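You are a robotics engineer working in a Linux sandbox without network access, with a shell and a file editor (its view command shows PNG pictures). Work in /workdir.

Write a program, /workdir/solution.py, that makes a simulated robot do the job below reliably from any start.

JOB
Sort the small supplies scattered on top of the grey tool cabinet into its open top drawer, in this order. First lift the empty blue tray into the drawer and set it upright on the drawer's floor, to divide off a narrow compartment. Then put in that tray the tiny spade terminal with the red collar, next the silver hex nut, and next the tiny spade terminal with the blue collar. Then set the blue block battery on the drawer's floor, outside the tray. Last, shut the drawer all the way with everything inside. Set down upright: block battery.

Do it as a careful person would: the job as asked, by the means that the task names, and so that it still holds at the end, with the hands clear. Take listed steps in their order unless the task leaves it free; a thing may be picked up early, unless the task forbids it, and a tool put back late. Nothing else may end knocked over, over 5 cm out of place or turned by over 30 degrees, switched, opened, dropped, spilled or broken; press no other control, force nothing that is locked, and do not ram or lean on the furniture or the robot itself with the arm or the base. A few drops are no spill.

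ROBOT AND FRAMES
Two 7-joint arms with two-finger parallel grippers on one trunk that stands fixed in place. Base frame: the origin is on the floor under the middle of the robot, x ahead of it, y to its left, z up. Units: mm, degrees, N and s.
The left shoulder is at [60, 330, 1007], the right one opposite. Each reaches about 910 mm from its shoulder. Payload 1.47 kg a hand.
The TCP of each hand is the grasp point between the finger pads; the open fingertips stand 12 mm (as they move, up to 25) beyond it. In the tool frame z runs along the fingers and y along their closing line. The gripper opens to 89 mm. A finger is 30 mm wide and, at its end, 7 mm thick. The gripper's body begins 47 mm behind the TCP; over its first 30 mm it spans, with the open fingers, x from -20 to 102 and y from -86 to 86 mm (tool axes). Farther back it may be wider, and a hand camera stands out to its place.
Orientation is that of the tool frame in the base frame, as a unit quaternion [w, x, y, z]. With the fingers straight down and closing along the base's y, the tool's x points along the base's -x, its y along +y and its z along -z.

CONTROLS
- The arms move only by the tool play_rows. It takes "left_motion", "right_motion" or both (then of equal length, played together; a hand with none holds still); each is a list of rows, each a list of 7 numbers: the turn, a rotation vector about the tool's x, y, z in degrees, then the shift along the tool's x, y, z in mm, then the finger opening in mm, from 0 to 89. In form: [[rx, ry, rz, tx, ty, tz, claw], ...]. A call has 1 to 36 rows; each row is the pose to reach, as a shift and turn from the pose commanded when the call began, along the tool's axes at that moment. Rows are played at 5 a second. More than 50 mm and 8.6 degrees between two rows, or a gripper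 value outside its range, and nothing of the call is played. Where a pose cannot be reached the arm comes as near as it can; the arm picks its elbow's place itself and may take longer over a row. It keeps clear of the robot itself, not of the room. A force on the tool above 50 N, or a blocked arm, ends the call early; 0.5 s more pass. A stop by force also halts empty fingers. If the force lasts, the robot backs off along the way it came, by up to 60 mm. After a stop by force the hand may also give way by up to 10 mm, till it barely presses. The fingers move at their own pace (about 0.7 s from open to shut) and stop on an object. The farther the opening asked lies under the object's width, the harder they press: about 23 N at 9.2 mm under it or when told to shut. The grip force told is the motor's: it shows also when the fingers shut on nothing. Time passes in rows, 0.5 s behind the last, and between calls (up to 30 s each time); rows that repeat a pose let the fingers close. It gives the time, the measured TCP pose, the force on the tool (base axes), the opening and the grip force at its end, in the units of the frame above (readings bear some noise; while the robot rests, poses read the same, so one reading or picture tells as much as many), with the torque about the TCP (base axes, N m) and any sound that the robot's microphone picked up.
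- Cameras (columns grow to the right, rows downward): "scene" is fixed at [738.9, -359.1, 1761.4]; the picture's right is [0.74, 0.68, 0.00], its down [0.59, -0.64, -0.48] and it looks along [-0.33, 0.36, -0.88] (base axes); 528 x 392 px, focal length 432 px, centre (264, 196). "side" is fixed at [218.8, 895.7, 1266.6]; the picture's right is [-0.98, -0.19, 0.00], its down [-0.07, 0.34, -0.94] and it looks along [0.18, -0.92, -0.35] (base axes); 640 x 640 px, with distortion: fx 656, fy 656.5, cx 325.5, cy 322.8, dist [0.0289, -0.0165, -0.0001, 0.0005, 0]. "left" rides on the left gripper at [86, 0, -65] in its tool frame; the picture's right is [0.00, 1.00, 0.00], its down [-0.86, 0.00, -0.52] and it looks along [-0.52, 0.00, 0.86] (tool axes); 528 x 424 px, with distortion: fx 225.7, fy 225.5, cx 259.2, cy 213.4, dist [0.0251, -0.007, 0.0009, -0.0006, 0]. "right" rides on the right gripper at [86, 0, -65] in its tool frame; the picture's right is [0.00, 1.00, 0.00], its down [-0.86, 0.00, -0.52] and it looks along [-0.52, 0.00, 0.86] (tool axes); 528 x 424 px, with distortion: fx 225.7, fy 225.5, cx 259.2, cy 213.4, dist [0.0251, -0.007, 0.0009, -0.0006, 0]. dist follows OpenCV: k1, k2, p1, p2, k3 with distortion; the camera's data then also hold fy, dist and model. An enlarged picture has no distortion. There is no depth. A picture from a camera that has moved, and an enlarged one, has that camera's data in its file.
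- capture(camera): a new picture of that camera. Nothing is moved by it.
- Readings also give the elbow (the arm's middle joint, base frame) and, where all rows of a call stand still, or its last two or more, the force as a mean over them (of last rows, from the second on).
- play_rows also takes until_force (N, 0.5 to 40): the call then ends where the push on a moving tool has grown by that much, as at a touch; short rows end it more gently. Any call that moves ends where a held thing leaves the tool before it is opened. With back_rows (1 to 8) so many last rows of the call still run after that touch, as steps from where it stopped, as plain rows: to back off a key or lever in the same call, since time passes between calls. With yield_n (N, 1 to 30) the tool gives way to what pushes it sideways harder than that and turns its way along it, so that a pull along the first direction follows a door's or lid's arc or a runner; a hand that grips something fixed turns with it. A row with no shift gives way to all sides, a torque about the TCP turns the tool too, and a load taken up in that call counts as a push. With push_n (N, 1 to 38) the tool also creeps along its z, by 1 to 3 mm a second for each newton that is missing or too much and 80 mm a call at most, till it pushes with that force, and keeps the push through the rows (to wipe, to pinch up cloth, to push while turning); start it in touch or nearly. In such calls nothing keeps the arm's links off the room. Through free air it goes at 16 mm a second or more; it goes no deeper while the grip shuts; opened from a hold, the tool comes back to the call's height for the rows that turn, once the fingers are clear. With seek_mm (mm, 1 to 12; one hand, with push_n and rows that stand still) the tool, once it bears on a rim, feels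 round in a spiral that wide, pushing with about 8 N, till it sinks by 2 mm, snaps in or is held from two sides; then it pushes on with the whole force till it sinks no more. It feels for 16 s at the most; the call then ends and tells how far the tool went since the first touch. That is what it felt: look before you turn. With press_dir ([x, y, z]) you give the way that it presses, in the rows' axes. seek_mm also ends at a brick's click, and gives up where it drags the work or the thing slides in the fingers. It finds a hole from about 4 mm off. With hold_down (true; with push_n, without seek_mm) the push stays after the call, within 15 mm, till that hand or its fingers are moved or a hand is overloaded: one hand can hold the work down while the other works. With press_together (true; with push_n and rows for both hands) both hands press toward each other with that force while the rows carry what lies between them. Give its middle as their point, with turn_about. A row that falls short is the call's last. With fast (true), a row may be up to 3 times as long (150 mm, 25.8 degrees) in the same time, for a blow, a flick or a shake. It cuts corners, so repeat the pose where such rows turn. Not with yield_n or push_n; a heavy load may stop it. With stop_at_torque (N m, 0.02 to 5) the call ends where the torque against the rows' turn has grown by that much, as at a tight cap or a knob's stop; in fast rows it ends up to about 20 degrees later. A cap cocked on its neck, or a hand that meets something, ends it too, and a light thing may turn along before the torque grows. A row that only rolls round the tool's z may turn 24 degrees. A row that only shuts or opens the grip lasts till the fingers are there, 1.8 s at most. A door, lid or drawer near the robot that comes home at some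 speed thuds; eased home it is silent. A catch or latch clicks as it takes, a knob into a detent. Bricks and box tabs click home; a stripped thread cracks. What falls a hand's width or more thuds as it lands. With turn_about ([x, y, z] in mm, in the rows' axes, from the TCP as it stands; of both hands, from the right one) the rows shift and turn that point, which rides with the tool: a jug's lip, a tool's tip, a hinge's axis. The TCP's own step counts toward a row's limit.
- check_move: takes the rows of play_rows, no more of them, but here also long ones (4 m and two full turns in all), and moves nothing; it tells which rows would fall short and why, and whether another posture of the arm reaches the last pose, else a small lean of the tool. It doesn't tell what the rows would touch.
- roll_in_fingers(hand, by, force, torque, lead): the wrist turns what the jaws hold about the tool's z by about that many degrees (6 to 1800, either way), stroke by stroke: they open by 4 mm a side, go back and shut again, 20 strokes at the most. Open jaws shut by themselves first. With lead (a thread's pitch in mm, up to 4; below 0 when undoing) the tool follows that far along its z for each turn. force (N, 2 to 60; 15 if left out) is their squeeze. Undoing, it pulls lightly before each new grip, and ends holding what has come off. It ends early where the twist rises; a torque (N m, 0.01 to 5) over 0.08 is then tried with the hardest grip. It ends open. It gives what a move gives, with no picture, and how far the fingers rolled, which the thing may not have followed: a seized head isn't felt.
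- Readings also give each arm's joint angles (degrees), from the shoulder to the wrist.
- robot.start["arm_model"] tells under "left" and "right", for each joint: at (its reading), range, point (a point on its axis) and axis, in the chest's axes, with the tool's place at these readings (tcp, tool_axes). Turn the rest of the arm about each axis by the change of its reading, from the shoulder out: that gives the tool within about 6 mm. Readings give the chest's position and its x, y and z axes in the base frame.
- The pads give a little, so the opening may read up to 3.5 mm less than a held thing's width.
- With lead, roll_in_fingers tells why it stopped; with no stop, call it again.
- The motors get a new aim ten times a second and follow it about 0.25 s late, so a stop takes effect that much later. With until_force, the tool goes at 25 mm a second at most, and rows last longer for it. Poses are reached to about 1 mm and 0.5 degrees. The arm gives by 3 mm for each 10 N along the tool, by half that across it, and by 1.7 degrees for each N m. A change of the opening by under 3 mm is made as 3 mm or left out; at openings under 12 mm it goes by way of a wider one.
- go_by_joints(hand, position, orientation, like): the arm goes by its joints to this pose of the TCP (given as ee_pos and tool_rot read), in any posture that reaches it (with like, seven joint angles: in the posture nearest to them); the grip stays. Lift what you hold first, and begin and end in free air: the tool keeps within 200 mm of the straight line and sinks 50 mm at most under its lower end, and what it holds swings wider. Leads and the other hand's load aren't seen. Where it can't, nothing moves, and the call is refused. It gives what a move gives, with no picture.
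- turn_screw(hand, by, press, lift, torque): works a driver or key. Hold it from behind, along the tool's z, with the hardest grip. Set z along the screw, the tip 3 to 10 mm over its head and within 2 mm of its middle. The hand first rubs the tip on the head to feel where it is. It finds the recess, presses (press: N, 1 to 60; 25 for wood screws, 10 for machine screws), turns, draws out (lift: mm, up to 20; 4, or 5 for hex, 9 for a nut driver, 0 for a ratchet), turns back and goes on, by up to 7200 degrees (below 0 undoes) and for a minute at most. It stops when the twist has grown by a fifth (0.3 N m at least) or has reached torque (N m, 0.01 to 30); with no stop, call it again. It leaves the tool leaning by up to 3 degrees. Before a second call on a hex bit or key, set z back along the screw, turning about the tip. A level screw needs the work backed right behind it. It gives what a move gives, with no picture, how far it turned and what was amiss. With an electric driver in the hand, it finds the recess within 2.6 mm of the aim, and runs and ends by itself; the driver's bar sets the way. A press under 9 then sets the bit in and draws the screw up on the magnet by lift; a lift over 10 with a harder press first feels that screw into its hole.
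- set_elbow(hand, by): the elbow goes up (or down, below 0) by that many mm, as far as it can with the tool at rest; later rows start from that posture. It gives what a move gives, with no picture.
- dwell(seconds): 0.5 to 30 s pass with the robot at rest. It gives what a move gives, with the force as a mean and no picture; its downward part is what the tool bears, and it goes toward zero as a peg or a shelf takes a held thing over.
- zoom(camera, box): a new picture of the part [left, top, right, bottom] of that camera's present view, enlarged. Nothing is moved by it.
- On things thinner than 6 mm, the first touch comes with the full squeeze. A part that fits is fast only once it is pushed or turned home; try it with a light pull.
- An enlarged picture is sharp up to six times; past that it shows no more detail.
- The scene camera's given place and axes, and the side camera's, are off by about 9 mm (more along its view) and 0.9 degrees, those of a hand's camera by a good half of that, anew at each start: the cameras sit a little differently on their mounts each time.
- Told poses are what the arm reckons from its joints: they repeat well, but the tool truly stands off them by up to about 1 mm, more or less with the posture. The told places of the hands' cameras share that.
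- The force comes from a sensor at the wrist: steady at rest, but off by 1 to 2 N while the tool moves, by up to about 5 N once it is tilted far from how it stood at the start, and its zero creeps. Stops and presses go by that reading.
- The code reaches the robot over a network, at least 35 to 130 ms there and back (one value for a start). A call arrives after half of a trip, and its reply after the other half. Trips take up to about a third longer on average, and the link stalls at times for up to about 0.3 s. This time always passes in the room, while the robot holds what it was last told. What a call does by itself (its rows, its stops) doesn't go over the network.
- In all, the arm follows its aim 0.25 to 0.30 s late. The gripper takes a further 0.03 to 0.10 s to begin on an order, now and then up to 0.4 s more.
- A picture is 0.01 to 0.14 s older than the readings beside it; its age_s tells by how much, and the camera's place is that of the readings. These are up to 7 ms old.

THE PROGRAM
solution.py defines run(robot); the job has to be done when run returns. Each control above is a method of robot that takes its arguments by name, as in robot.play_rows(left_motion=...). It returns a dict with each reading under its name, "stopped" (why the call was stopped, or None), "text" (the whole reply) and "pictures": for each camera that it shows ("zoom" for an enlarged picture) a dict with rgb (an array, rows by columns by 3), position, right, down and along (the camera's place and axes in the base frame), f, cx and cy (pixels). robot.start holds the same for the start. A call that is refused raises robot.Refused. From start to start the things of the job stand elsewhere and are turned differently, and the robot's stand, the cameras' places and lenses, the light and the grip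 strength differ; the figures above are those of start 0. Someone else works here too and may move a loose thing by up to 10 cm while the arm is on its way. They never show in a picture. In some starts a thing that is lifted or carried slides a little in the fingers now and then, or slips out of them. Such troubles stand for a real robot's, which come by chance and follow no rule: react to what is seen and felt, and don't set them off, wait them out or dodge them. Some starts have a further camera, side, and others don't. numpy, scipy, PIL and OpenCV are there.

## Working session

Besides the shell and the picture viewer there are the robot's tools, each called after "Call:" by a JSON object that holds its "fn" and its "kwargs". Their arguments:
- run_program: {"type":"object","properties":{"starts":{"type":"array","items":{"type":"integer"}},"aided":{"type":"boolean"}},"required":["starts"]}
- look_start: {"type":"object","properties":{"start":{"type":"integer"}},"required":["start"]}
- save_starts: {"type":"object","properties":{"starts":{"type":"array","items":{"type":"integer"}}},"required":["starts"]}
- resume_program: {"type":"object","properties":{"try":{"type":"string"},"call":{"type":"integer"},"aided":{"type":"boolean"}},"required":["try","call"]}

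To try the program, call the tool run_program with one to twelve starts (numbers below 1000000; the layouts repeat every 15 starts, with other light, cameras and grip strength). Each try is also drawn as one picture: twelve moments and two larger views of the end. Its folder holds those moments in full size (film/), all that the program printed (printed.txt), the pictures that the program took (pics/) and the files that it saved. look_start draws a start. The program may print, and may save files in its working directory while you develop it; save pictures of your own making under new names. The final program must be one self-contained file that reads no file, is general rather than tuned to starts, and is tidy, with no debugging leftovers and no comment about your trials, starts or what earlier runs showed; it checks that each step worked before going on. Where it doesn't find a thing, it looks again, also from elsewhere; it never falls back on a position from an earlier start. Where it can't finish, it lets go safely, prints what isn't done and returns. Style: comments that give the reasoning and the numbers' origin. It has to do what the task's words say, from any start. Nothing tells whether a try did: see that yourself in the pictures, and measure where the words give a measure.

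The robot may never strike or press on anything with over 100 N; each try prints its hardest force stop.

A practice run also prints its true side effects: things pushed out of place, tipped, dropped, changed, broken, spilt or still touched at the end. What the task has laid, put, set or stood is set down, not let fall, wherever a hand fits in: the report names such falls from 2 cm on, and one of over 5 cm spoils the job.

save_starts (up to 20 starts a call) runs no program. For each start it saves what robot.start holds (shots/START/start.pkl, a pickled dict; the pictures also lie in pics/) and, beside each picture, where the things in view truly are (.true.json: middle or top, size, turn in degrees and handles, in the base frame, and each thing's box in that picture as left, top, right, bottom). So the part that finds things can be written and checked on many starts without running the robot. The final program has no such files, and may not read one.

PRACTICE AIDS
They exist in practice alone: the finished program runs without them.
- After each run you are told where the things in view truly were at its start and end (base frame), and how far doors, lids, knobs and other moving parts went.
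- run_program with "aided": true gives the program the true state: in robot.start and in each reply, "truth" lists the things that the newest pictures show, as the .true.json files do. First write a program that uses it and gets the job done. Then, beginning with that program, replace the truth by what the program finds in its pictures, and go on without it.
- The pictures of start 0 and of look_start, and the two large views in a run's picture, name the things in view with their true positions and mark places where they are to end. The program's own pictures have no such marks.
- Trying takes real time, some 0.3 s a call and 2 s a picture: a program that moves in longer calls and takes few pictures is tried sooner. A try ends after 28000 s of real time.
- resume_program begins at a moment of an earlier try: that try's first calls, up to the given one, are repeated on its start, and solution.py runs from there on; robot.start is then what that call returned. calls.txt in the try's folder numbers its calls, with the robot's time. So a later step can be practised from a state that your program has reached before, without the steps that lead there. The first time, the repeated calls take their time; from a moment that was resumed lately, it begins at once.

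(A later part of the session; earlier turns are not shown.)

Call:
{"fn": "run_program", "kwargs": {"starts": [42,43,44,45,46,47,48,49,50,51,52,53]}}

```text
start 42: the program ran to its end; ended at 434 s after 233 calls; force stops 0; side effects: none; picture: runs/022_start42/film.png
truly, at the start (base frame, mm): small parts tray middle [543.0, -39.0, 971.0], turned 102.0 degrees; top tool cabinet drawer inside top [431.0, 60.0, 799.0], turned -90.0 degrees; red spade terminal middle [590.0, 339.0, 962.0], turned -64.0 degrees; hex nut middle [507.0, -168.0, 962.0], turned 165.0 degrees; blue spade terminal middle [432.0, -150.0, 962.0], turned -6.0 degrees; block battery middle [683.0, -40.0, 984.0], turned -114.0 degrees; top tool cabinet drawer middle [331.0, 60.0, 841.0], slid to 200.0 (shut 0.0, open 375.0); marker pen middle [321.0, -73.0, 808.0], turned -109.0 degrees; kitchen scale tare button middle [626.0, 137.0, 979.0], slid to -0.0 (shut 0.0, open 2.0)
truly, at the end (base frame, mm): small parts tray middle [484.0, 50.0, 810.0], turned -90.0 degrees; red spade terminal middle [494.0, 88.0, 805.0], turned 2.0 degrees; hex nut middle [492.0, 40.0, 805.0], turned 150.0 degrees; blue spade terminal middle [486.0, 65.0, 805.0], turned 0.0 degrees; block battery middle [518.0, 200.0, 823.0], turned -180.0 degrees; top tool cabinet drawer middle [531.0, 60.0, 841.0], slid to -0.0 (shut 0.0, open 375.0); alcohol bottle cap middle [600.0, 560.0, 968.0], turned -110.0 degrees
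truly, parts that move: top tool cabinet drawer slides from 0 (shut) to 375 (open) mm: 200 at the start, -0 to 200 on the way, -0 at the end; kitchen scale tare button slides from 0 (shut) to 2 (open) mm: -0 at the start, -0 to -0 on the way, -0 at the end; second tool cabinet drawer slides from 0 (shut) to 375 (open) mm: 0 at the start, 0 to 0 on the way, 0 at the end; third tool cabinet drawer slides from 0 (shut) to 375 (open) mm: 0 at the start, 0 to 0 on the way, 0 at the end
battery: stopped in row 5 (right hand): the held thing left the tool; the commanded pose is now the measured one
battery: stopped in row 7 (right hand): the held thing left the tool; the commanded pose is now the measured one
Done: everything is in the drawer, and the drawer is shut.

start 43: the program ran to its end; ended at 388 s after 212 calls; force stops 0; side effects: none; picture: runs/022_start43/film.png
truly, at the start (base frame, mm): small parts tray middle [608.0, -186.0, 971.0], turned 95.0 degrees; top tool cabinet drawer inside top [431.0, 60.0, 799.0], turned -90.0 degrees; red spade terminal middle [677.0, -13.0, 962.0], turned 24.0 degrees; hex nut middle [447.0, -76.0, 962.0], turned 84.0 degrees; blue spade terminal middle [526.0, 120.0, 962.0], turned -133.0 degrees; block battery middle [723.0, -111.0, 984.0], turned 73.0 degrees; top tool cabinet drawer middle [331.0, 60.0, 841.0], slid to 200.0 (shut 0.0, open 375.0); kitchen scale tare button middle [626.0, 109.0, 979.0], slid to -0.0 (shut 0.0, open 2.0); hex key set middle [370.0, 115.0, 813.0], turned -72.0 degrees; kitchen scale middle [710.0, 167.0, 969.0], turned -88.0 degrees; tape measure middle [334.0, 273.0, 832.0], turned -105.0 degrees
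truly, at the end (base frame, mm): small parts tray middle [488.0, 57.0, 810.0], turned -90.0 degrees; red spade terminal middle [487.0, 88.0, 805.0], turned 0.0 degrees; hex nut middle [492.0, 56.0, 805.0], turned 62.0 degrees; blue spade terminal middle [493.0, 24.0, 805.0], turned 180.0 degrees; block battery middle [516.0, 202.0, 823.0], turned 90.0 degrees; top tool cabinet drawer middle [531.0, 60.0, 841.0], slid to -0.0 (shut 0.0, open 375.0)
truly, parts that move: top tool cabinet drawer slides from 0 (shut) to 375 (open) mm: 200 at the start, -0 to 200 on the way, -0 at the end; kitchen scale tare button slides from 0 (shut) to 2 (open) mm: -0 at the start, -0 to -0 on the way, -0 at the end; second tool cabinet drawer slides from 0 (shut) to 375 (open) mm: 0 at the start, 0 to 0 on the way, 0 at the end; third tool cabinet drawer slides from 0 (shut) to 375 (open) mm: 0 at the start, 0 to 0 on the way, 0 at the end
tray: it is no longer where it was seen
Done: everything is in the drawer, and the drawer is shut.

start 44: the program ran to its end; ended at 259 s after 136 calls; force stops 0; side effects: blue terminal was dropped, not set down; picture: runs/022_start44/film.png
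truly, at the start (base frame, mm): small parts tray middle [701.0, -169.0, 971.0], turned 26.0 degrees; top tool cabinet drawer inside top [431.0, 10.0, 799.0], turned -90.0 degrees; red spade terminal middle [639.0, -50.0, 962.0], turned -76.0 degrees; hex nut middle [518.0, 122.0, 962.0], turned -100.0 degrees; blue spade terminal middle [588.0, 60.0, 962.0], turned 174.0 degrees; block battery middle [758.0, -34.0, 984.0], turned 171.0 degrees; top tool cabinet drawer middle [331.0, 10.0, 841.0], slid to 200.0 (shut 0.0, open 375.0); kitchen scale tare button middle [657.0, 152.0, 979.0], slid to -0.0 (shut 0.0, open 2.0); tape measure middle [334.0, 223.0, 832.0], turned -105.0 degrees
truly, at the end (base frame, mm): small parts tray middle [286.0, 2.0, 810.0], turned -90.0 degrees; top tool cabinet drawer inside top [431.0, 10.0, 799.0], turned -90.0 degrees; red spade terminal middle [295.0, 34.0, 805.0], turned 180.0 degrees; hex nut middle [293.0, 4.0, 805.0], turned -60.0 degrees; blue spade terminal middle [373.0, -11.0, 801.0], turned -148.0 degrees; block battery middle [758.0, -34.0, 984.0], turned 171.0 degrees; top tool cabinet drawer middle [331.0, 10.0, 841.0], slid to 200.0 (shut 0.0, open 375.0)
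truly, parts that move: top tool cabinet drawer slides from 0 (shut) to 375 (open) mm: 200 at the start, 200 to 200 on the way, 200 at the end; kitchen scale tare button slides from 0 (shut) to 2 (open) mm: -0 at the start, -0 to -0 on the way, -0 at the end; second tool cabinet drawer slides from 0 (shut) to 375 (open) mm: 0 at the start, 0 to 0 on the way, 0 at the end; third tool cabinet drawer slides from 0 (shut) to 375 (open) mm: 0 at the start, 0 to 0 on the way, 0 at the end
blue terminal: stopped in row 13 (left hand): the held thing left the tool; the commanded pose is now the measured one
Not done (no hand can get at the blue terminal): the blue terminal isn't put away, the battery isn't put away, the drawer isn't shut

start 45: the program ran to its end; ended at 387 s after 215 calls; force stops 0; side effects: none; picture: runs/022_start45/film.png
truly, at the start (base frame, mm): small parts tray middle [645.0, -172.0, 971.0], turned -86.0 degrees; top tool cabinet drawer inside top [431.0, 60.0, 799.0], turned -90.0 degrees; red spade terminal middle [691.0, -38.0, 962.0], turned -138.0 degrees; hex nut middle [541.0, -165.0, 962.0], turned -175.0 degrees; blue spade terminal middle [566.0, 22.0, 962.0], turned -131.0 degrees; block battery middle [446.0, -210.0, 984.0], turned 24.0 degrees; top tool cabinet drawer middle [331.0, 60.0, 841.0], slid to 200.0 (shut 0.0, open 375.0); kitchen scale tare button middle [626.0, 75.0, 979.0], slid to -0.0 (shut 0.0, open 2.0); hex key set middle [370.0, 115.0, 813.0], turned -72.0 degrees; tape measure middle [334.0, 273.0, 832.0], turned -105.0 degrees; kitchen scale middle [710.0, 133.0, 969.0], turned -88.0 degrees
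truly, at the end (base frame, mm): small parts tray middle [484.0, 51.0, 810.0], turned 90.0 degrees; red spade terminal middle [478.0, 82.0, 805.0], turned 179.0 degrees; hex nut middle [492.0, 50.0, 805.0], turned 177.0 degrees; blue spade terminal middle [495.0, 18.0, 805.0], turned 179.0 degrees; block battery middle [514.0, 199.0, 823.0], turned 90.0 degrees; top tool cabinet drawer middle [531.0, 60.0, 841.0], slid to -0.0 (shut 0.0, open 375.0)
truly, parts that move: top tool cabinet drawer slides from 0 (shut) to 375 (open) mm: 200 at the start, -0 to 200 on the way, -0 at the end; kitchen scale tare button slides from 0 (shut) to 2 (open) mm: -0 at the start, -0 to -0 on the way, -0 at the end; second tool cabinet drawer slides from 0 (shut) to 375 (open) mm: 0 at the start, 0 to 0 on the way, 0 at the end; third tool cabinet drawer slides from 0 (shut) to 375 (open) mm: 0 at the start, 0 to 0 on the way, 0 at the end
tray: it is no longer where it was seen
Done: everything is in the drawer, and the drawer is shut.

start 46: the program ran to its end; ended at 402 s after 221 calls; force stops 0; side effects: none; picture: runs/022_start46/film.png
truly, at the start (base frame, mm): small parts tray middle [618.0, 32.0, 971.0], turned -98.0 degrees; top tool cabinet drawer inside top [431.0, 60.0, 799.0], turned -90.0 degrees; red spade terminal middle [462.0, -7.0, 962.0], turned 81.0 degrees; hex nut middle [505.0, -49.0, 962.0], turned -5.0 degrees; blue spade terminal middle [539.0, -14.0, 962.0], turned -109.0 degrees; block battery middle [449.0, 148.0, 984.0], turned -143.0 degrees; top tool cabinet drawer middle [331.0, 60.0, 841.0], slid to 200.0 (shut 0.0, open 375.0); marker pen middle [321.0, -73.0, 808.0], turned -109.0 degrees; hex key set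 middle [370.0, 115.0, 813.0], turned -72.0 degrees
truly, at the end (base frame, mm): small parts tray middle [485.0, 53.0, 810.0], turned 90.0 degrees; red spade terminal middle [492.0, 88.0, 805.0], turned 1.0 degrees; hex nut middle [491.0, 53.0, 805.0], turned -60.0 degrees; blue spade terminal middle [492.0, 23.0, 805.0], turned 0.0 degrees; block battery middle [514.0, 200.0, 823.0], turned -90.0 degrees; top tool cabinet drawer middle [531.0, 60.0, 841.0], slid to -0.0 (shut 0.0, open 375.0); alcohol bottle cap middle [600.0, 560.0, 968.0], turned -110.0 degrees; kitchen scale tare button middle [626.0, 231.0, 979.0], slid to -0.0 (shut 0.0, open 2.0); kitchen scale middle [710.0, 289.0, 969.0], turned -88.0 degrees
truly, parts that move: top tool cabinet drawer slides from 0 (shut) to 375 (open) mm: 200 at the start, -0 to 200 on the way, -0 at the end; kitchen scale tare button slides from 0 (shut) to 2 (open) mm: -0 at the start, -0 to -0 on the way, -0 at the end; second tool cabinet drawer slides from 0 (shut) to 375 (open) mm: 0 at the start, 0 to 0 on the way, 0 at the end; third tool cabinet drawer slides from 0 (shut) to 375 (open) mm: 0 at the start, 0 to 0 on the way, 0 at the end
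blue terminal: stopped in row 8 (right hand): the held thing left the tool; the commanded pose is now the measured one
battery: it is no longer where it was seen
Done: everything is in the drawer, and the drawer is shut.

start 47: the program ran to its end; ended at 379 s after 206 calls; force stops 0; side effects: none; picture: runs/022_start47/film.png
truly, at the start (base frame, mm): small parts tray middle [603.0, 150.0, 971.0], turned -2.0 degrees; top tool cabinet drawer inside top [431.0, 60.0, 799.0], turned -90.0 degrees; red spade terminal middle [501.0, 142.0, 962.0], turned 45.0 degrees; hex nut middle [553.0, 16.0, 962.0], turned 140.0 degrees; blue spade terminal middle [461.0, -87.0, 962.0], turned -80.0 degrees; block battery middle [502.0, -201.0, 984.0], turned 42.0 degrees; top tool cabinet drawer middle [331.0, 60.0, 841.0], slid to 200.0 (shut 0.0, open 375.0); kitchen scale tare button middle [626.0, 256.0, 979.0], slid to -0.0 (shut 0.0, open 2.0); tape measure middle [334.0, 273.0, 832.0], turned -105.0 degrees; hex key set middle [370.0, 115.0, 813.0], turned -72.0 degrees
truly, at the end (base frame, mm): small parts tray middle [486.0, 51.0, 810.0], turned -90.0 degrees; red spade terminal middle [495.0, 19.0, 805.0], turned 0.0 degrees; hex nut middle [493.0, 50.0, 805.0], turned 180.0 degrees; blue spade terminal middle [494.0, 77.0, 805.0], turned 179.0 degrees; block battery middle [514.0, 202.0, 823.0], turned 180.0 degrees; top tool cabinet drawer middle [531.0, 60.0, 841.0], slid to -0.0 (shut 0.0, open 375.0); kitchen scale tare button middle [626.0, 256.0, 979.0], slid to -0.0 (shut 0.0, open 2.0); kitchen scale middle [710.0, 314.0, 969.0], turned -88.0 degrees
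truly, parts that move: top tool cabinet drawer slides from 0 (shut) to 375 (open) mm: 200 at the start, -0 to 200 on the way, -0 at the end; kitchen scale tare button slides from 0 (shut) to 2 (open) mm: -0 at the start, -0 to -0 on the way, -0 at the end; second tool cabinet drawer slides from 0 (shut) to 375 (open) mm: 0 at the start, 0 to 0 on the way, 0 at the end; third tool cabinet drawer slides from 0 (shut) to 375 (open) mm: 0 at the start, 0 to 0 on the way, 0 at the end
tray: it is no longer where it was seen
Done: everything is in the drawer, and the drawer is shut.

start 48: the program ran to its end; ended at 371 s after 193 calls; force stops 0; side effects: none; picture: runs/022_start48/film.png
truly, at the start (base frame, mm): small parts tray middle [637.0, -48.0, 971.0], turned 13.0 degrees; top tool cabinet drawer inside top [431.0, 60.0, 799.0], turned -90.0 degrees; red spade terminal middle [511.0, 45.0, 962.0], turned -27.0 degrees; hex nut middle [527.0, 155.0, 962.0], turned 26.0 degrees; blue spade terminal middle [595.0, -146.0, 962.0], turned 2.0 degrees; block battery middle [468.0, 18.0, 984.0], turned -16.0 degrees; top tool cabinet drawer middle [331.0, 60.0, 841.0], slid to 200.0 (shut 0.0, open 375.0); kitchen scale tare button middle [626.0, 121.0, 979.0], slid to -0.0 (shut 0.0, open 2.0); marker pen middle [321.0, -73.0, 808.0], turned -109.0 degrees
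truly, at the end (base frame, mm): small parts tray middle [486.0, 62.0, 810.0], turned 90.0 degrees; red spade terminal middle [488.0, 93.0, 805.0], turned 0.0 degrees; hex nut middle [493.0, 62.0, 805.0], turned 47.0 degrees; blue spade terminal middle [491.0, 28.0, 805.0], turned 0.0 degrees; block battery middle [514.0, 203.0, 823.0], turned 90.0 degrees; top tool cabinet drawer middle [531.0, 60.0, 841.0], slid to -0.0 (shut 0.0, open 375.0); alcohol bottle cap middle [600.0, 560.0, 968.0], turned -110.0 degrees
truly, parts that move: top tool cabinet drawer slides from 0 (shut) to 375 (open) mm: 200 at the start, -0 to 200 on the way, -0 at the end; kitchen scale tare button slides from 0 (shut) to 2 (open) mm: -0 at the start, -0 to -0 on the way, -0 at the end; second tool cabinet drawer slides from 0 (shut) to 375 (open) mm: 0 at the start, 0 to 0 on the way, 0 at the end; third tool cabinet drawer slides from 0 (shut) to 375 (open) mm: 0 at the start, 0 to 0 on the way, 0 at the end
Done: everything is in the drawer, and the drawer is shut.

start 49: the program ran to its end; ended at 373 s after 195 calls; force stops 0; side effects: none; picture: runs/022_start49/film.png
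truly, at the start (base frame, mm): small parts tray middle [587.0, 6.0, 971.0], turned 9.0 degrees; top tool cabinet drawer inside top [431.0, 10.0, 799.0], turned -90.0 degrees; red spade terminal middle [515.0, 289.0, 962.0], turned 17.0 degrees; hex nut middle [456.0, -9.0, 962.0], turned -123.0 degrees; blue spade terminal middle [569.0, -99.0, 962.0], turned 10.0 degrees; block battery middle [699.0, -106.0, 984.0], turned 41.0 degrees; top tool cabinet drawer middle [331.0, 10.0, 841.0], slid to 200.0 (shut 0.0, open 375.0); kitchen scale tare button middle [578.0, 152.0, 979.0], slid to -0.0 (shut 0.0, open 2.0); kitchen scale middle [662.0, 210.0, 969.0], turned -88.0 degrees; tape measure middle [334.0, 223.0, 832.0], turned -105.0 degrees; hex key set middle [370.0, 65.0, 813.0], turned -72.0 degrees; marker pen middle [321.0, -123.0, 808.0], turned -109.0 degrees; stubby screwdriver middle [533.0, 174.0, 815.0], turned -88.0 degrees
truly, at the end (base frame, mm): small parts tray middle [485.0, 5.0, 810.0], turned 90.0 degrees; red spade terminal middle [494.0, -25.0, 805.0], turned 1.0 degrees; hex nut middle [491.0, 4.0, 805.0], turned -131.0 degrees; blue spade terminal middle [465.0, -24.0, 805.0], turned -7.0 degrees; block battery middle [524.0, 154.0, 823.0], turned 90.0 degrees; top tool cabinet drawer middle [531.0, 10.0, 841.0], slid to -0.0 (shut 0.0, open 375.0); kitchen scale tare button middle [578.0, 152.0, 979.0], slid to -0.0 (shut 0.0, open 2.0); alcohol bottle middle [600.0, 510.0, 916.0], turned -110.0 degrees; kitchen scale middle [662.0, 210.0, 969.0], turned -88.0 degrees
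truly, parts that move: top tool cabinet drawer slides from 0 (shut) to 375 (open) mm: 200 at the start, -0 to 200 on the way, -0 at the end; kitchen scale tare button slides from 0 (shut) to 2 (open) mm: -0 at the start, -0 to -0 on the way, -0 at the end; second tool cabinet drawer slides from 0 (shut) to 375 (open) mm: 0 at the start, 0 to 0 on the way, 0 at the end; third tool cabinet drawer slides from 0 (shut) to 375 (open) mm: 0 at the start, 0 to 0 on the way, 0 at the end
Done: everything is in the drawer, and the drawer is shut.

start 50: the program ran to its end; ended at 343 s after 197 calls; force stops 0; side effects: blue terminal was dropped, not set down; picture: runs/022_start50/film.png
truly, at the start (base frame, mm): small parts tray middle [635.0, -85.0, 971.0], turned 74.0 degrees; top tool cabinet drawer inside top [431.0, 60.0, 799.0], turned -90.0 degrees; red spade terminal middle [500.0, 148.0, 962.0], turned -100.0 degrees; hex nut middle [603.0, -194.0, 962.0], turned -28.0 degrees; blue spade terminal middle [528.0, -56.0, 962.0], turned 109.0 degrees; block battery middle [471.0, -185.0, 984.0], turned 49.0 degrees; top tool cabinet drawer middle [331.0, 60.0, 841.0], slid to 200.0 (shut 0.0, open 375.0); kitchen scale tare button middle [626.0, 43.0, 979.0], slid to -0.0 (shut 0.0, open 2.0); hex key set middle [370.0, 115.0, 813.0], turned -72.0 degrees
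truly, at the end (base frame, mm): small parts tray middle [286.0, 51.0, 810.0], turned -90.0 degrees; top tool cabinet drawer inside top [431.0, 60.0, 799.0], turned -90.0 degrees; red spade terminal middle [294.0, 21.0, 805.0], turned 0.0 degrees; hex nut middle [296.0, 50.0, 805.0], turned -61.0 degrees; block battery middle [471.0, -185.0, 984.0], turned 49.0 degrees; top tool cabinet drawer middle [331.0, 60.0, 841.0], slid to 200.0 (shut 0.0, open 375.0)
truly, parts that move: top tool cabinet drawer slides from 0 (shut) to 375 (open) mm: 200 at the start, 200 to 200 on the way, 200 at the end; kitchen scale tare button slides from 0 (shut) to 2 (open) mm: -0 at the start, -0 to -0 on the way, -0 at the end; second tool cabinet drawer slides from 0 (shut) to 375 (open) mm: 0 at the start, 0 to 0 on the way, 0 at the end; third tool cabinet drawer slides from 0 (shut) to 375 (open) mm: 0 at the start, 0 to 0 on the way, 0 at the end
blue terminal: stopped in row 14 (right hand): the held thing left the tool; the commanded pose is now the measured one
Not done (the blue terminal wasn't found): the blue terminal isn't put away, the battery isn't put away, the drawer isn't shut

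start 51: the program ran to its end; ended at 250 s after 142 calls; force stops 0; side effects: blue terminal was dropped, not set down; picture: runs/022_start51/film.png
truly, at the start (base frame, mm): small parts tray middle [679.0, 7.0, 971.0], turned 13.0 degrees; top tool cabinet drawer inside top [431.0, 60.0, 799.0], turned -90.0 degrees; red spade terminal middle [653.0, 122.0, 962.0], turned -78.0 degrees; hex nut middle [469.0, 342.0, 962.0], turned -37.0 degrees; blue spade terminal middle [481.0, 194.0, 962.0], turned 115.0 degrees; block battery middle [564.0, -181.0, 984.0], turned 32.0 degrees; top tool cabinet drawer middle [331.0, 60.0, 841.0], slid to 200.0 (shut 0.0, open 375.0); marker pen middle [321.0, -73.0, 808.0], turned -109.0 degrees; kitchen scale tare button middle [626.0, 241.0, 979.0], slid to -0.0 (shut 0.0, open 2.0); hex key set middle [370.0, 115.0, 813.0], turned -72.0 degrees; tape measure middle [334.0, 273.0, 832.0], turned -105.0 degrees
truly, at the end (base frame, mm): small parts tray middle [283.0, 50.0, 810.0], turned -90.0 degrees; top tool cabinet drawer inside top [431.0, 60.0, 799.0], turned -90.0 degrees; red spade terminal middle [290.0, 41.0, 805.0], turned -27.0 degrees; hex nut middle [293.0, 76.0, 805.0], turned -60.0 degrees; blue spade terminal middle [407.0, 280.0, 801.0], turned 139.0 degrees; block battery middle [564.0, -181.0, 984.0], turned 32.0 degrees; top tool cabinet drawer middle [331.0, 60.0, 841.0], slid to 200.0 (shut 0.0, open 375.0); alcohol bottle cap middle [600.0, 560.0, 968.0], turned -110.0 degrees; kitchen scale tare button middle [626.0, 241.0, 979.0], slid to -0.0 (shut 0.0, open 2.0); kitchen scale middle [710.0, 299.0, 969.0], turned -88.0 degrees
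truly, parts that move: top tool cabinet drawer slides from 0 (shut) to 375 (open) mm: 200 at the start, 200 to 200 on the way, 200 at the end; kitchen scale tare button slides from 0 (shut) to 2 (open) mm: -0 at the start, -0 to -0 on the way, -0 at the end; second tool cabinet drawer slides from 0 (shut) to 375 (open) mm: 0 at the start, 0 to 0 on the way, 0 at the end; third tool cabinet drawer slides from 0 (shut) to 375 (open) mm: 0 at the start, 0 to 0 on the way, 0 at the end
blue terminal: stopped in row 14 (left hand): the held thing left the tool; the commanded pose is now the measured one
Not done (no hand can get at the blue terminal): the blue terminal isn't put away, the battery isn't put away, the drawer isn't shut

start 52: the program ran to its end; ended at 361 s after 195 calls; force stops 0; side effects: none; picture: runs/022_start52/film.png
truly, at the start (base frame, mm): small parts tray middle [675.0, -165.0, 971.0], turned -131.0 degrees; top tool cabinet drawer inside top [431.0, 10.0, 799.0], turned -90.0 degrees; red spade terminal middle [527.0, 228.0, 962.0], turned -110.0 degrees; hex nut middle [553.0, 160.0, 962.0], turned -82.0 degrees; blue spade terminal middle [682.0, -289.0, 962.0], turned 132.0 degrees; block battery middle [474.0, -217.0, 984.0], turned 83.0 degrees; top tool cabinet drawer middle [331.0, 10.0, 841.0], slid to 200.0 (shut 0.0, open 375.0); marker pen middle [321.0, -123.0, 808.0], turned -109.0 degrees; kitchen scale tare button middle [626.0, 15.0, 979.0], slid to -0.0 (shut 0.0, open 2.0)
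truly, at the end (base frame, mm): small parts tray middle [484.0, 9.0, 810.0], turned 90.0 degrees; red spade terminal middle [513.0, -16.0, 806.0], turned 40.0 degrees; hex nut middle [491.0, 13.0, 805.0], turned -59.0 degrees; blue spade terminal middle [496.0, 44.0, 805.0], turned -91.0 degrees; block battery middle [520.0, 154.0, 823.0], turned 180.0 degrees; top tool cabinet drawer middle [531.0, 10.0, 841.0], slid to -0.0 (shut 0.0, open 375.0); alcohol bottle cap middle [600.0, 510.0, 968.0], turned -110.0 degrees; alcohol bottle middle [600.0, 510.0, 916.0], turned -110.0 degrees
truly, parts that move: top tool cabinet drawer slides from 0 (shut) to 375 (open) mm: 200 at the start, -0 to 200 on the way, -0 at the end; kitchen scale tare button slides from 0 (shut) to 2 (open) mm: -0 at the start, -0 to -0 on the way, -0 at the end; second tool cabinet drawer slides from 0 (shut) to 375 (open) mm: 0 at the start, 0 to 0 on the way, 0 at the end; third tool cabinet drawer slides from 0 (shut) to 375 (open) mm: 0 at the start, 0 to 0 on the way, 0 at the end
red terminal: stopped in row 32 (left hand): the held thing left the tool; the commanded pose is now the measured one
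Done: everything is in the drawer, and the drawer is shut.

start 53: the program ran to its end; ended at 379 s after 193 calls; force stops 0; side effects: none; picture: runs/022_start53/film.png
truly, at the start (base frame, mm): small parts tray middle [712.0, -65.0, 971.0], turned -67.0 degrees; top tool cabinet drawer inside top [431.0, 60.0, 799.0], turned -90.0 degrees; red spade terminal middle [517.0, 358.0, 962.0], turned 25.0 degrees; hex nut middle [440.0, 69.0, 962.0], turned -26.0 degrees; blue spade terminal middle [562.0, 12.0, 962.0], turned 80.0 degrees; block battery middle [539.0, -220.0, 984.0], turned -176.0 degrees; top tool cabinet drawer middle [331.0, 60.0, 841.0], slid to 200.0 (shut 0.0, open 375.0); marker pen middle [321.0, -73.0, 808.0], turned -109.0 degrees; kitchen scale tare button middle [655.0, 202.0, 979.0], slid to -0.0 (shut 0.0, open 2.0); flat screwdriver middle [533.0, -53.0, 814.0], turned -70.0 degrees; tape measure middle [334.0, 273.0, 832.0], turned -105.0 degrees
truly, at the end (base frame, mm): small parts tray middle [486.0, 55.0, 810.0], turned 90.0 degrees; red spade terminal middle [493.0, 38.0, 805.0], turned -57.0 degrees; hex nut middle [487.0, 77.0, 805.0], turned -23.0 degrees; blue spade terminal middle [502.0, 95.0, 805.0], turned -80.0 degrees; block battery middle [513.0, 201.0, 823.0], turned -90.0 degrees; top tool cabinet drawer middle [531.0, 60.0, 841.0], slid to -0.0 (shut 0.0, open 375.0); kitchen scale tare button middle [655.0, 202.0, 979.0], slid to -0.0 (shut 0.0, open 2.0)
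truly, parts that move: top tool cabinet drawer slides from 0 (shut) to 375 (open) mm: 200 at the start, -0 to 200 on the way, -0 at the end; kitchen scale tare button slides from 0 (shut) to 2 (open) mm: -0 at the start, -0 to -0 on the way, -0 at the end; second tool cabinet drawer slides from 0 (shut) to 375 (open) mm: 0 at the start, 0 to 0 on the way, 0 at the end; third tool cabinet drawer slides from 0 (shut) to 375 (open) mm: 0 at the start, 0 to 0 on the way, 0 at the end
Done: everything is in the drawer, and the drawer is shut.
```

```bash
cd /workdir && grep -H "left the tool" runs/0{0,1}*/printed.txt runs/022*/printed.txt 2>/dev/null | sed 's/: the held.*//; s/runs\///; s/\/printed.txt//' | grep -v "^01[2-8]" | head -60; echo; cat dev/build.sh; cat dev/hook.py 2>/dev/null | head -80; ls dev
```

```text
007_start15:red terminal: stopped in row 4 (right hand)
007_start15:Not done: stopped in row 4 (right hand)
007_start16:blue terminal: stopped in row 31 (right hand)
007_start16:Not done: stopped in row 31 (right hand)
010_start16:blue terminal: stopped in row 12 (right hand)
019_start30:tray: stopped in row 8 (right hand)
019_start30:blue terminal: stopped in row 11 (left hand)
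019_start41:tray: stopped in row 9 (left hand)
019_start41:blue terminal: stopped in row 31 (left hand)
022_start42:battery: stopped in row 5 (right hand)
022_start42:battery: stopped in row 7 (right hand)
022_start44:blue terminal: stopped in row 13 (left hand)
022_start46:blue terminal: stopped in row 8 (right hand)
022_start50:blue terminal: stopped in row 14 (right hand)
022_start51:blue terminal: stopped in row 14 (left hand)
022_start52:red terminal: stopped in row 32 (left hand)

#!/bin/bash
cd /workdir; if [ "$1" = final ]; then cat src/p*.py > solution.py; else cat src/p*.py dev/hook.py $1 > solution.py; fi; python3 -c "import ast;ast.parse(open('solution.py').read())"


# ---- development logging (not part of the final program) ----
import pickle as _pk, sys as _sys, time as _time, traceback as _tb
_run=run
_LOG=open('log.txt','w'); _N=[0]; _PICS=[]; _TRUTH=[None]
def _log(*a):
    with np.printoptions(precision=1,suppress=True,linewidth=250): print(*a,file=_LOG,flush=True)
def _short(v):
    if isinstance(v,Thing): return 'Thing(%.1f,%.1f z%.0f yaw%.0f s%.2f%s)'%(*v.xy,v.z,v.yaw,v.score,'' if v.size is None else ' h%.0f'%v.size[2])
    if isinstance(v,Pose): return 'Pose(%.1f,%.1f,%.1f y%.0f p%.0f r%.0f)'%(*v.position,v.yaw,v.pitch,v.roll)
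    if isinstance(v,Grasp): return 'Grasp(%s o%s c%.1f)'%(_short(v.pose),v.opening,v.cost)
    if isinstance(v,Hold): return 'Hold(%s)'%np.round(v.middle,1)
    if isinstance(v,Arm): return v.name
    if isinstance(v,View): return 'view%d'%getattr(v,'n',-1)
    if isinstance(v,(list,tuple)): return '['+' '.join(_short(x) for x in v[:5])+']'
    if isinstance(v,float): return '%.1f'%v
    if isinstance(v,np.ndarray): return str(np.round(v,1)) if v.size<8 else 'arr'
    if callable(v): return 'f'
    return str(v)[:80]
def _trace(cls,name):
    f=getattr(cls,name)
    def g(*a,**k):
        t=_time.process_time()
        try: r=f(*a,**k)
        except Exception as e:
            _log('  !',name,_short(a[1:2]),repr(e)[:200]); raise
        _log('  >',name,_short(a[1:]),'->',_short(r),'%.1fs'%(_time.process_time()-t)); return r
    setattr(cls,name,g)
for _n in ('sightings','sight','plan_grasp','pick_up','plan_setting','set_down','is_stowed','recover','locate','follow_tray'):
    if hasattr(Job,_n): _trace(Job,_n)
_ov=overlap
def overlap(*a):
    r=_ov(*a); _log('  overlap %.2f'%r); return r
_vi=View.__init__
def _vinit(s,picture,camera,opening):
    _vi(s,picture,camera,opening); s.n=len(_PICS)
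    _PICS.append(({**{k:(cv2.imencode('.png',v)[1] if k=='rgb' else v) for k,v in picture.items()},'truth':_TRUTH[0],'hold':_JOB[0].hold and _JOB[0].hold.kind},camera,opening))
    _log('  view',s.n,s.rgb.shape[:2],'f%.0f'%s.focal[0],np.round(s.told_place))
View.__init__=_vinit
class _Robot:
    def __init__(s,r): s._r=r; s.start=r.start; s.Refused=r.Refused; s.min_elbow=0
    def __getattr__(s,name):
        f=getattr(s._r,name)
        def g(**k):
            _N[0]+=1; rep=f(**k); _TRUTH[0]=rep.get('truth')
            if name not in('capture','zoom'):
                h='left' if 'left_motion' in k or k.get('hand')=='left' else 'right'
                s.min_elbow=min(s.min_elbow,rep['right_elbow'][1])
                extra=[l for l in rep['text'].split('\n') if not l.startswith(('time_s','left_','right_','chest','left joints','right joints','truth')) and l!=rep['stopped']]
                _log(_N[0],'t%.1f'%rep['time_s'],h[0],len(k.get(h+'_motion',[])),'uf%s'%k['until_force'] if 'until_force' in k else '',rep[h+'_ee_pos'],'F',rep[h+'_force'],'w',rep[h+'_grip_width'],rep[h+'_grasp_force'],'q3 %.0f q4 %.0f q7 %.0f ey %.0f'%(rep[h+'_joint angles'][2],rep[h+'_joint angles'][3],rep[h+'_joint angles'][6],rep[h+'_elbow'][1]),('TOUCH' if 'as was asked' in rep['stopped'] else rep['stopped']) if rep['stopped'] else '',*extra)
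            j=_JOB[0] if _JOB else None
            if j and j.hold and 'truth' in rep and j.busy and name=='play_rows':
                n=j.busy.name; w,*xyz=rep[n+'_tool_rot']; R=Rotation.from_quat([*xyz,w]).as_matrix()
                for t in rep['truth']:
                    if t['name']==_NAMES[j.hold.kind]: _log('     held',(np.array(t['centre'])-rep[n+'_ee_pos'])@R,'thought',j.hold.middle,'yaw',t.get('yaw'),'tilt',t.get('tilt'),t['centre'])
            return rep
        return g
_NAMES={'tray':'small parts tray','red terminal':'red spade terminal','blue terminal':'blue spade terminal','nut':'hex nut','battery':'block battery'}
_ji=Job.__init__; _JOB=[]
def _jinit(s,r): _ji(s,r); _JOB.append(s)
Job.__init__=_jinit
def run(robot):
    r=_Robot(robot)
    try: _run(r)
    finally:
        j=_JOB[0]; c=j.cabinet
        _log('END min elbow y',r.min_elbow,'cab',c and (c.origin,c.yaw,c.panel),[a.camera.mount for a in j.arms.values()])
        _pk.dump({'pics':[(p,vars(c),o) for p,c,o in _PICS],'cab':c and vars(c),'clutter':j.clutter and j.clutter.maps[1]<0},open('pics.pkl','wb'))
a.png
b.png
base.py
bat.pkl
build.sh
drop.sh
drop2.sh
drops.py
e1.py
e2.py
e3.py
ed.py
hook.py
lib.py
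m_left0.png
m_left1.png
m_right0.png
m_right1.png
m_scene0.png
m_scene1.png
m_side.png
mm.py
mont.py
mont2.py
pm.py
pv.py
scores.py
sumry.py
t1.py
t_cab.py
t_cal.py
t_find.py
t_ik.py
t_plan.py
t_shut.py
t_sight.py
t_snaps.py
t_snaps2.py
t_survey.py
t_tray.py
truth.py
v.png
v1.png
x_button.py
x_drop.py
x_drop2.py
x_elbow.py
```

View /workdir/runs/022_start44/film.png

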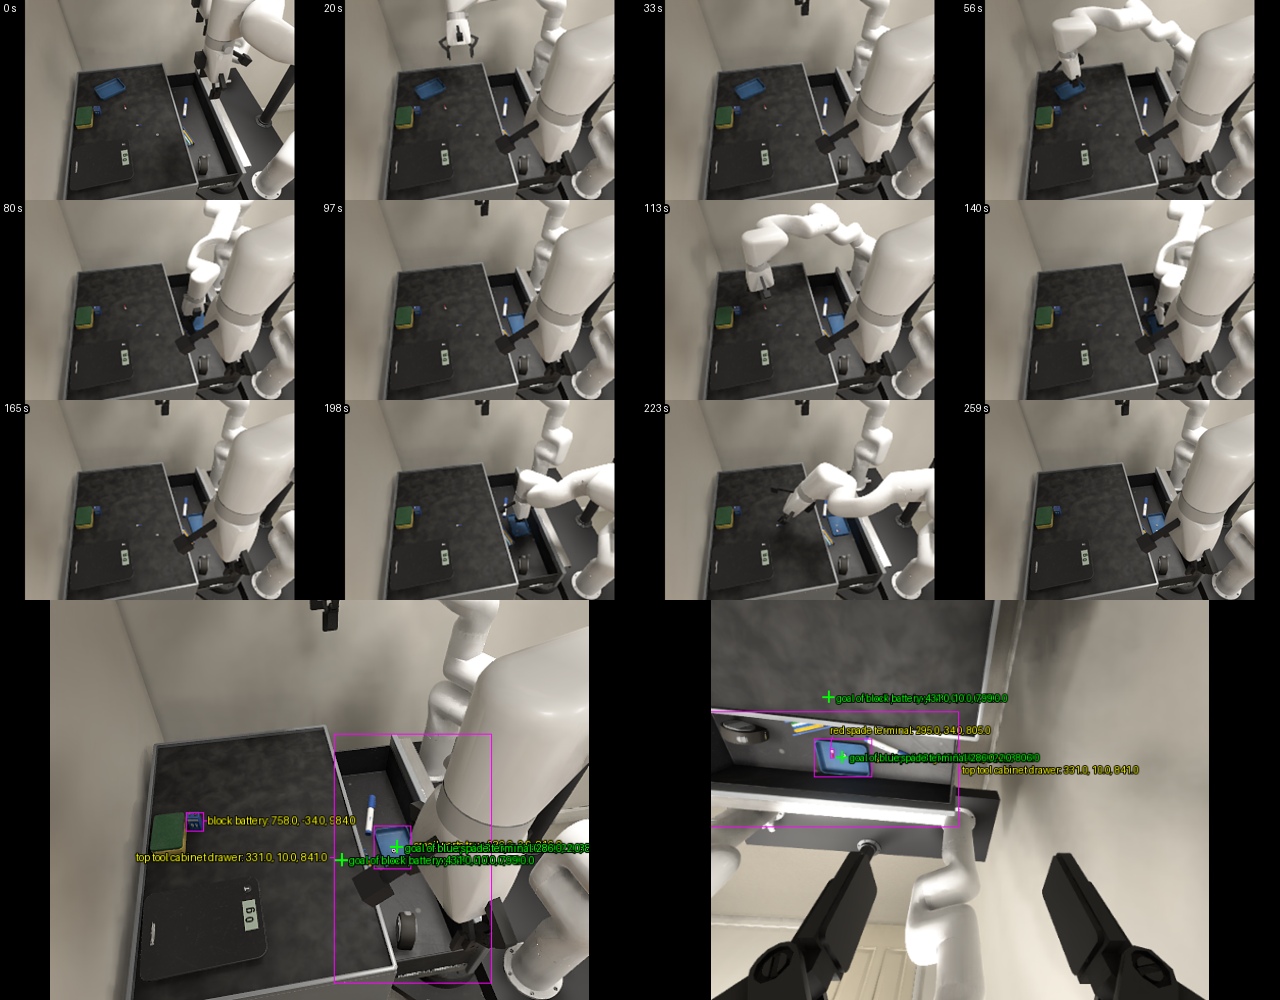

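```bash
cd /workdir && dev/build.sh && echo built
```

```text
built
```

Call:
{"fn": "run_program", "kwargs": {"starts": [44,50,51], "aided": true}}

```text
start 44: the program ran to its end; ended at 148 s after 75 calls; force stops 0; side effects: none; picture: runs/023_start44/film.png
truly, at the start (base frame, mm): small parts tray middle [701.0, -169.0, 971.0], turned 26.0 degrees; top tool cabinet drawer inside top [431.0, 10.0, 799.0], turned -90.0 degrees; red spade terminal middle [639.0, -50.0, 962.0], turned -76.0 degrees; hex nut middle [518.0, 122.0, 962.0], turned -100.0 degrees; blue spade terminal middle [588.0, 60.0, 962.0], turned 174.0 degrees; block battery middle [758.0, -34.0, 984.0], turned 171.0 degrees; top tool cabinet drawer middle [331.0, 10.0, 841.0], slid to 200.0 (shut 0.0, open 375.0); kitchen scale tare button middle [657.0, 152.0, 979.0], slid to -0.0 (shut 0.0, open 2.0); tape measure middle [334.0, 223.0, 832.0], turned -105.0 degrees
truly, at the end (base frame, mm): small parts tray middle [286.0, 3.0, 810.0], turned -90.0 degrees; top tool cabinet drawer inside top [431.0, 10.0, 799.0], turned -90.0 degrees; red spade terminal middle [406.0, 1.0, 802.0], turned 36.0 degrees; hex nut middle [518.0, 122.0, 962.0], turned -100.0 degrees; blue spade terminal middle [588.0, 60.0, 962.0], turned 174.0 degrees; block battery middle [758.0, -34.0, 984.0], turned 171.0 degrees; top tool cabinet drawer middle [331.0, 10.0, 841.0], slid to 200.0 (shut 0.0, open 375.0)
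truly, parts that move: top tool cabinet drawer slides from 0 (shut) to 375 (open) mm: 200 at the start, 200 to 200 on the way, 200 at the end; kitchen scale tare button slides from 0 (shut) to 2 (open) mm: -0 at the start, -0 to -0 on the way, -0 at the end; second tool cabinet drawer slides from 0 (shut) to 375 (open) mm: 0 at the start, 0 to 0 on the way, 0 at the end; third tool cabinet drawer slides from 0 (shut) to 375 (open) mm: 0 at the start, 0 to 0 on the way, 0 at the end
red terminal: stopped in row 16 (right hand): the held thing left the tool; the commanded pose is now the measured one
Not done (no hand can get at the red terminal): the red terminal isn't put away, the nut isn't put away, the blue terminal isn't put away, the battery isn't put away, the drawer isn't shut

start 50: the program ran to its end; ended at 154 s after 79 calls; force stops 0; side effects: none; picture: runs/023_start50/film.png
truly, at the start (base frame, mm): small parts tray middle [635.0, -85.0, 971.0], turned 74.0 degrees; top tool cabinet drawer inside top [431.0, 60.0, 799.0], turned -90.0 degrees; red spade terminal middle [500.0, 148.0, 962.0], turned -100.0 degrees; hex nut middle [603.0, -194.0, 962.0], turned -28.0 degrees; blue spade terminal middle [528.0, -56.0, 962.0], turned 109.0 degrees; block battery middle [471.0, -185.0, 984.0], turned 49.0 degrees; top tool cabinet drawer middle [331.0, 60.0, 841.0], slid to 200.0 (shut 0.0, open 375.0); kitchen scale tare button middle [626.0, 43.0, 979.0], slid to -0.0 (shut 0.0, open 2.0); hex key set middle [370.0, 115.0, 813.0], turned -72.0 degrees
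truly, at the end (base frame, mm): small parts tray middle [285.0, 51.0, 810.0], turned -90.0 degrees; top tool cabinet drawer inside top [431.0, 60.0, 799.0], turned -90.0 degrees; red spade terminal middle [284.0, -53.0, 801.0], turned -102.0 degrees; blue spade terminal middle [528.0, -56.0, 962.0], turned 109.0 degrees; block battery middle [471.0, -185.0, 984.0], turned 49.0 degrees; top tool cabinet drawer middle [331.0, 60.0, 841.0], slid to 200.0 (shut 0.0, open 375.0)
truly, parts that move: top tool cabinet drawer slides from 0 (shut) to 375 (open) mm: 200 at the start, 200 to 200 on the way, 200 at the end; kitchen scale tare button slides from 0 (shut) to 2 (open) mm: -0 at the start, -0 to -0 on the way, -0 at the end; second tool cabinet drawer slides from 0 (shut) to 375 (open) mm: 0 at the start, 0 to 0 on the way, 0 at the end; third tool cabinet drawer slides from 0 (shut) to 375 (open) mm: 0 at the start, 0 to 0 on the way, 0 at the end
red terminal: stopped in row 31 (left hand): the held thing left the tool; the commanded pose is now the measured one
Not done (no hand can get at the red terminal): the red terminal isn't put away, the nut isn't put away, the blue terminal isn't put away, the battery isn't put away, the drawer isn't shut

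start 51: the program ran to its end; ended at 330 s after 193 calls; force stops 0; side effects: blue terminal is still touched; picture: runs/023_start51/film.png
truly, at the start (base frame, mm): small parts tray middle [679.0, 7.0, 971.0], turned 13.0 degrees; top tool cabinet drawer inside top [431.0, 60.0, 799.0], turned -90.0 degrees; red spade terminal middle [653.0, 122.0, 962.0], turned -78.0 degrees; hex nut middle [469.0, 342.0, 962.0], turned -37.0 degrees; blue spade terminal middle [481.0, 194.0, 962.0], turned 115.0 degrees; block battery middle [564.0, -181.0, 984.0], turned 32.0 degrees; top tool cabinet drawer middle [331.0, 60.0, 841.0], slid to 200.0 (shut 0.0, open 375.0); marker pen middle [321.0, -73.0, 808.0], turned -109.0 degrees; kitchen scale tare button middle [626.0, 241.0, 979.0], slid to -0.0 (shut 0.0, open 2.0); hex key set middle [370.0, 115.0, 813.0], turned -72.0 degrees; tape measure middle [334.0, 273.0, 832.0], turned -105.0 degrees
truly, at the end (base frame, mm): small parts tray middle [283.0, 47.0, 810.0], turned -90.0 degrees; top tool cabinet drawer inside top [431.0, 60.0, 799.0], turned -90.0 degrees; red spade terminal middle [294.0, 18.0, 805.0], turned 0.0 degrees; hex nut middle [293.0, 48.0, 805.0], turned -40.0 degrees; blue spade terminal middle [419.0, 437.0, 1286.0], turned -160.0 degrees; block battery middle [564.0, -181.0, 984.0], turned 32.0 degrees; top tool cabinet drawer middle [331.0, 60.0, 841.0], slid to 200.0 (shut 0.0, open 375.0); alcohol bottle cap middle [600.0, 560.0, 968.0], turned -110.0 degrees; kitchen scale tare button middle [626.0, 241.0, 979.0], slid to -0.0 (shut 0.0, open 2.0); kitchen scale middle [710.0, 299.0, 969.0], turned -88.0 degrees
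truly, parts that move: top tool cabinet drawer slides from 0 (shut) to 375 (open) mm: 200 at the start, 200 to 200 on the way, 200 at the end; kitchen scale tare button slides from 0 (shut) to 2 (open) mm: -0 at the start, -0 to -0 on the way, -0 at the end; second tool cabinet drawer slides from 0 (shut) to 375 (open) mm: 0 at the start, 0 to 0 on the way, 0 at the end; third tool cabinet drawer slides from 0 (shut) to 375 (open) mm: 0 at the start, 0 to 0 on the way, 0 at the end
Not done (the blue terminal wasn't found): the blue terminal isn't put away, the battery isn't put away, the drawer isn't shut
```

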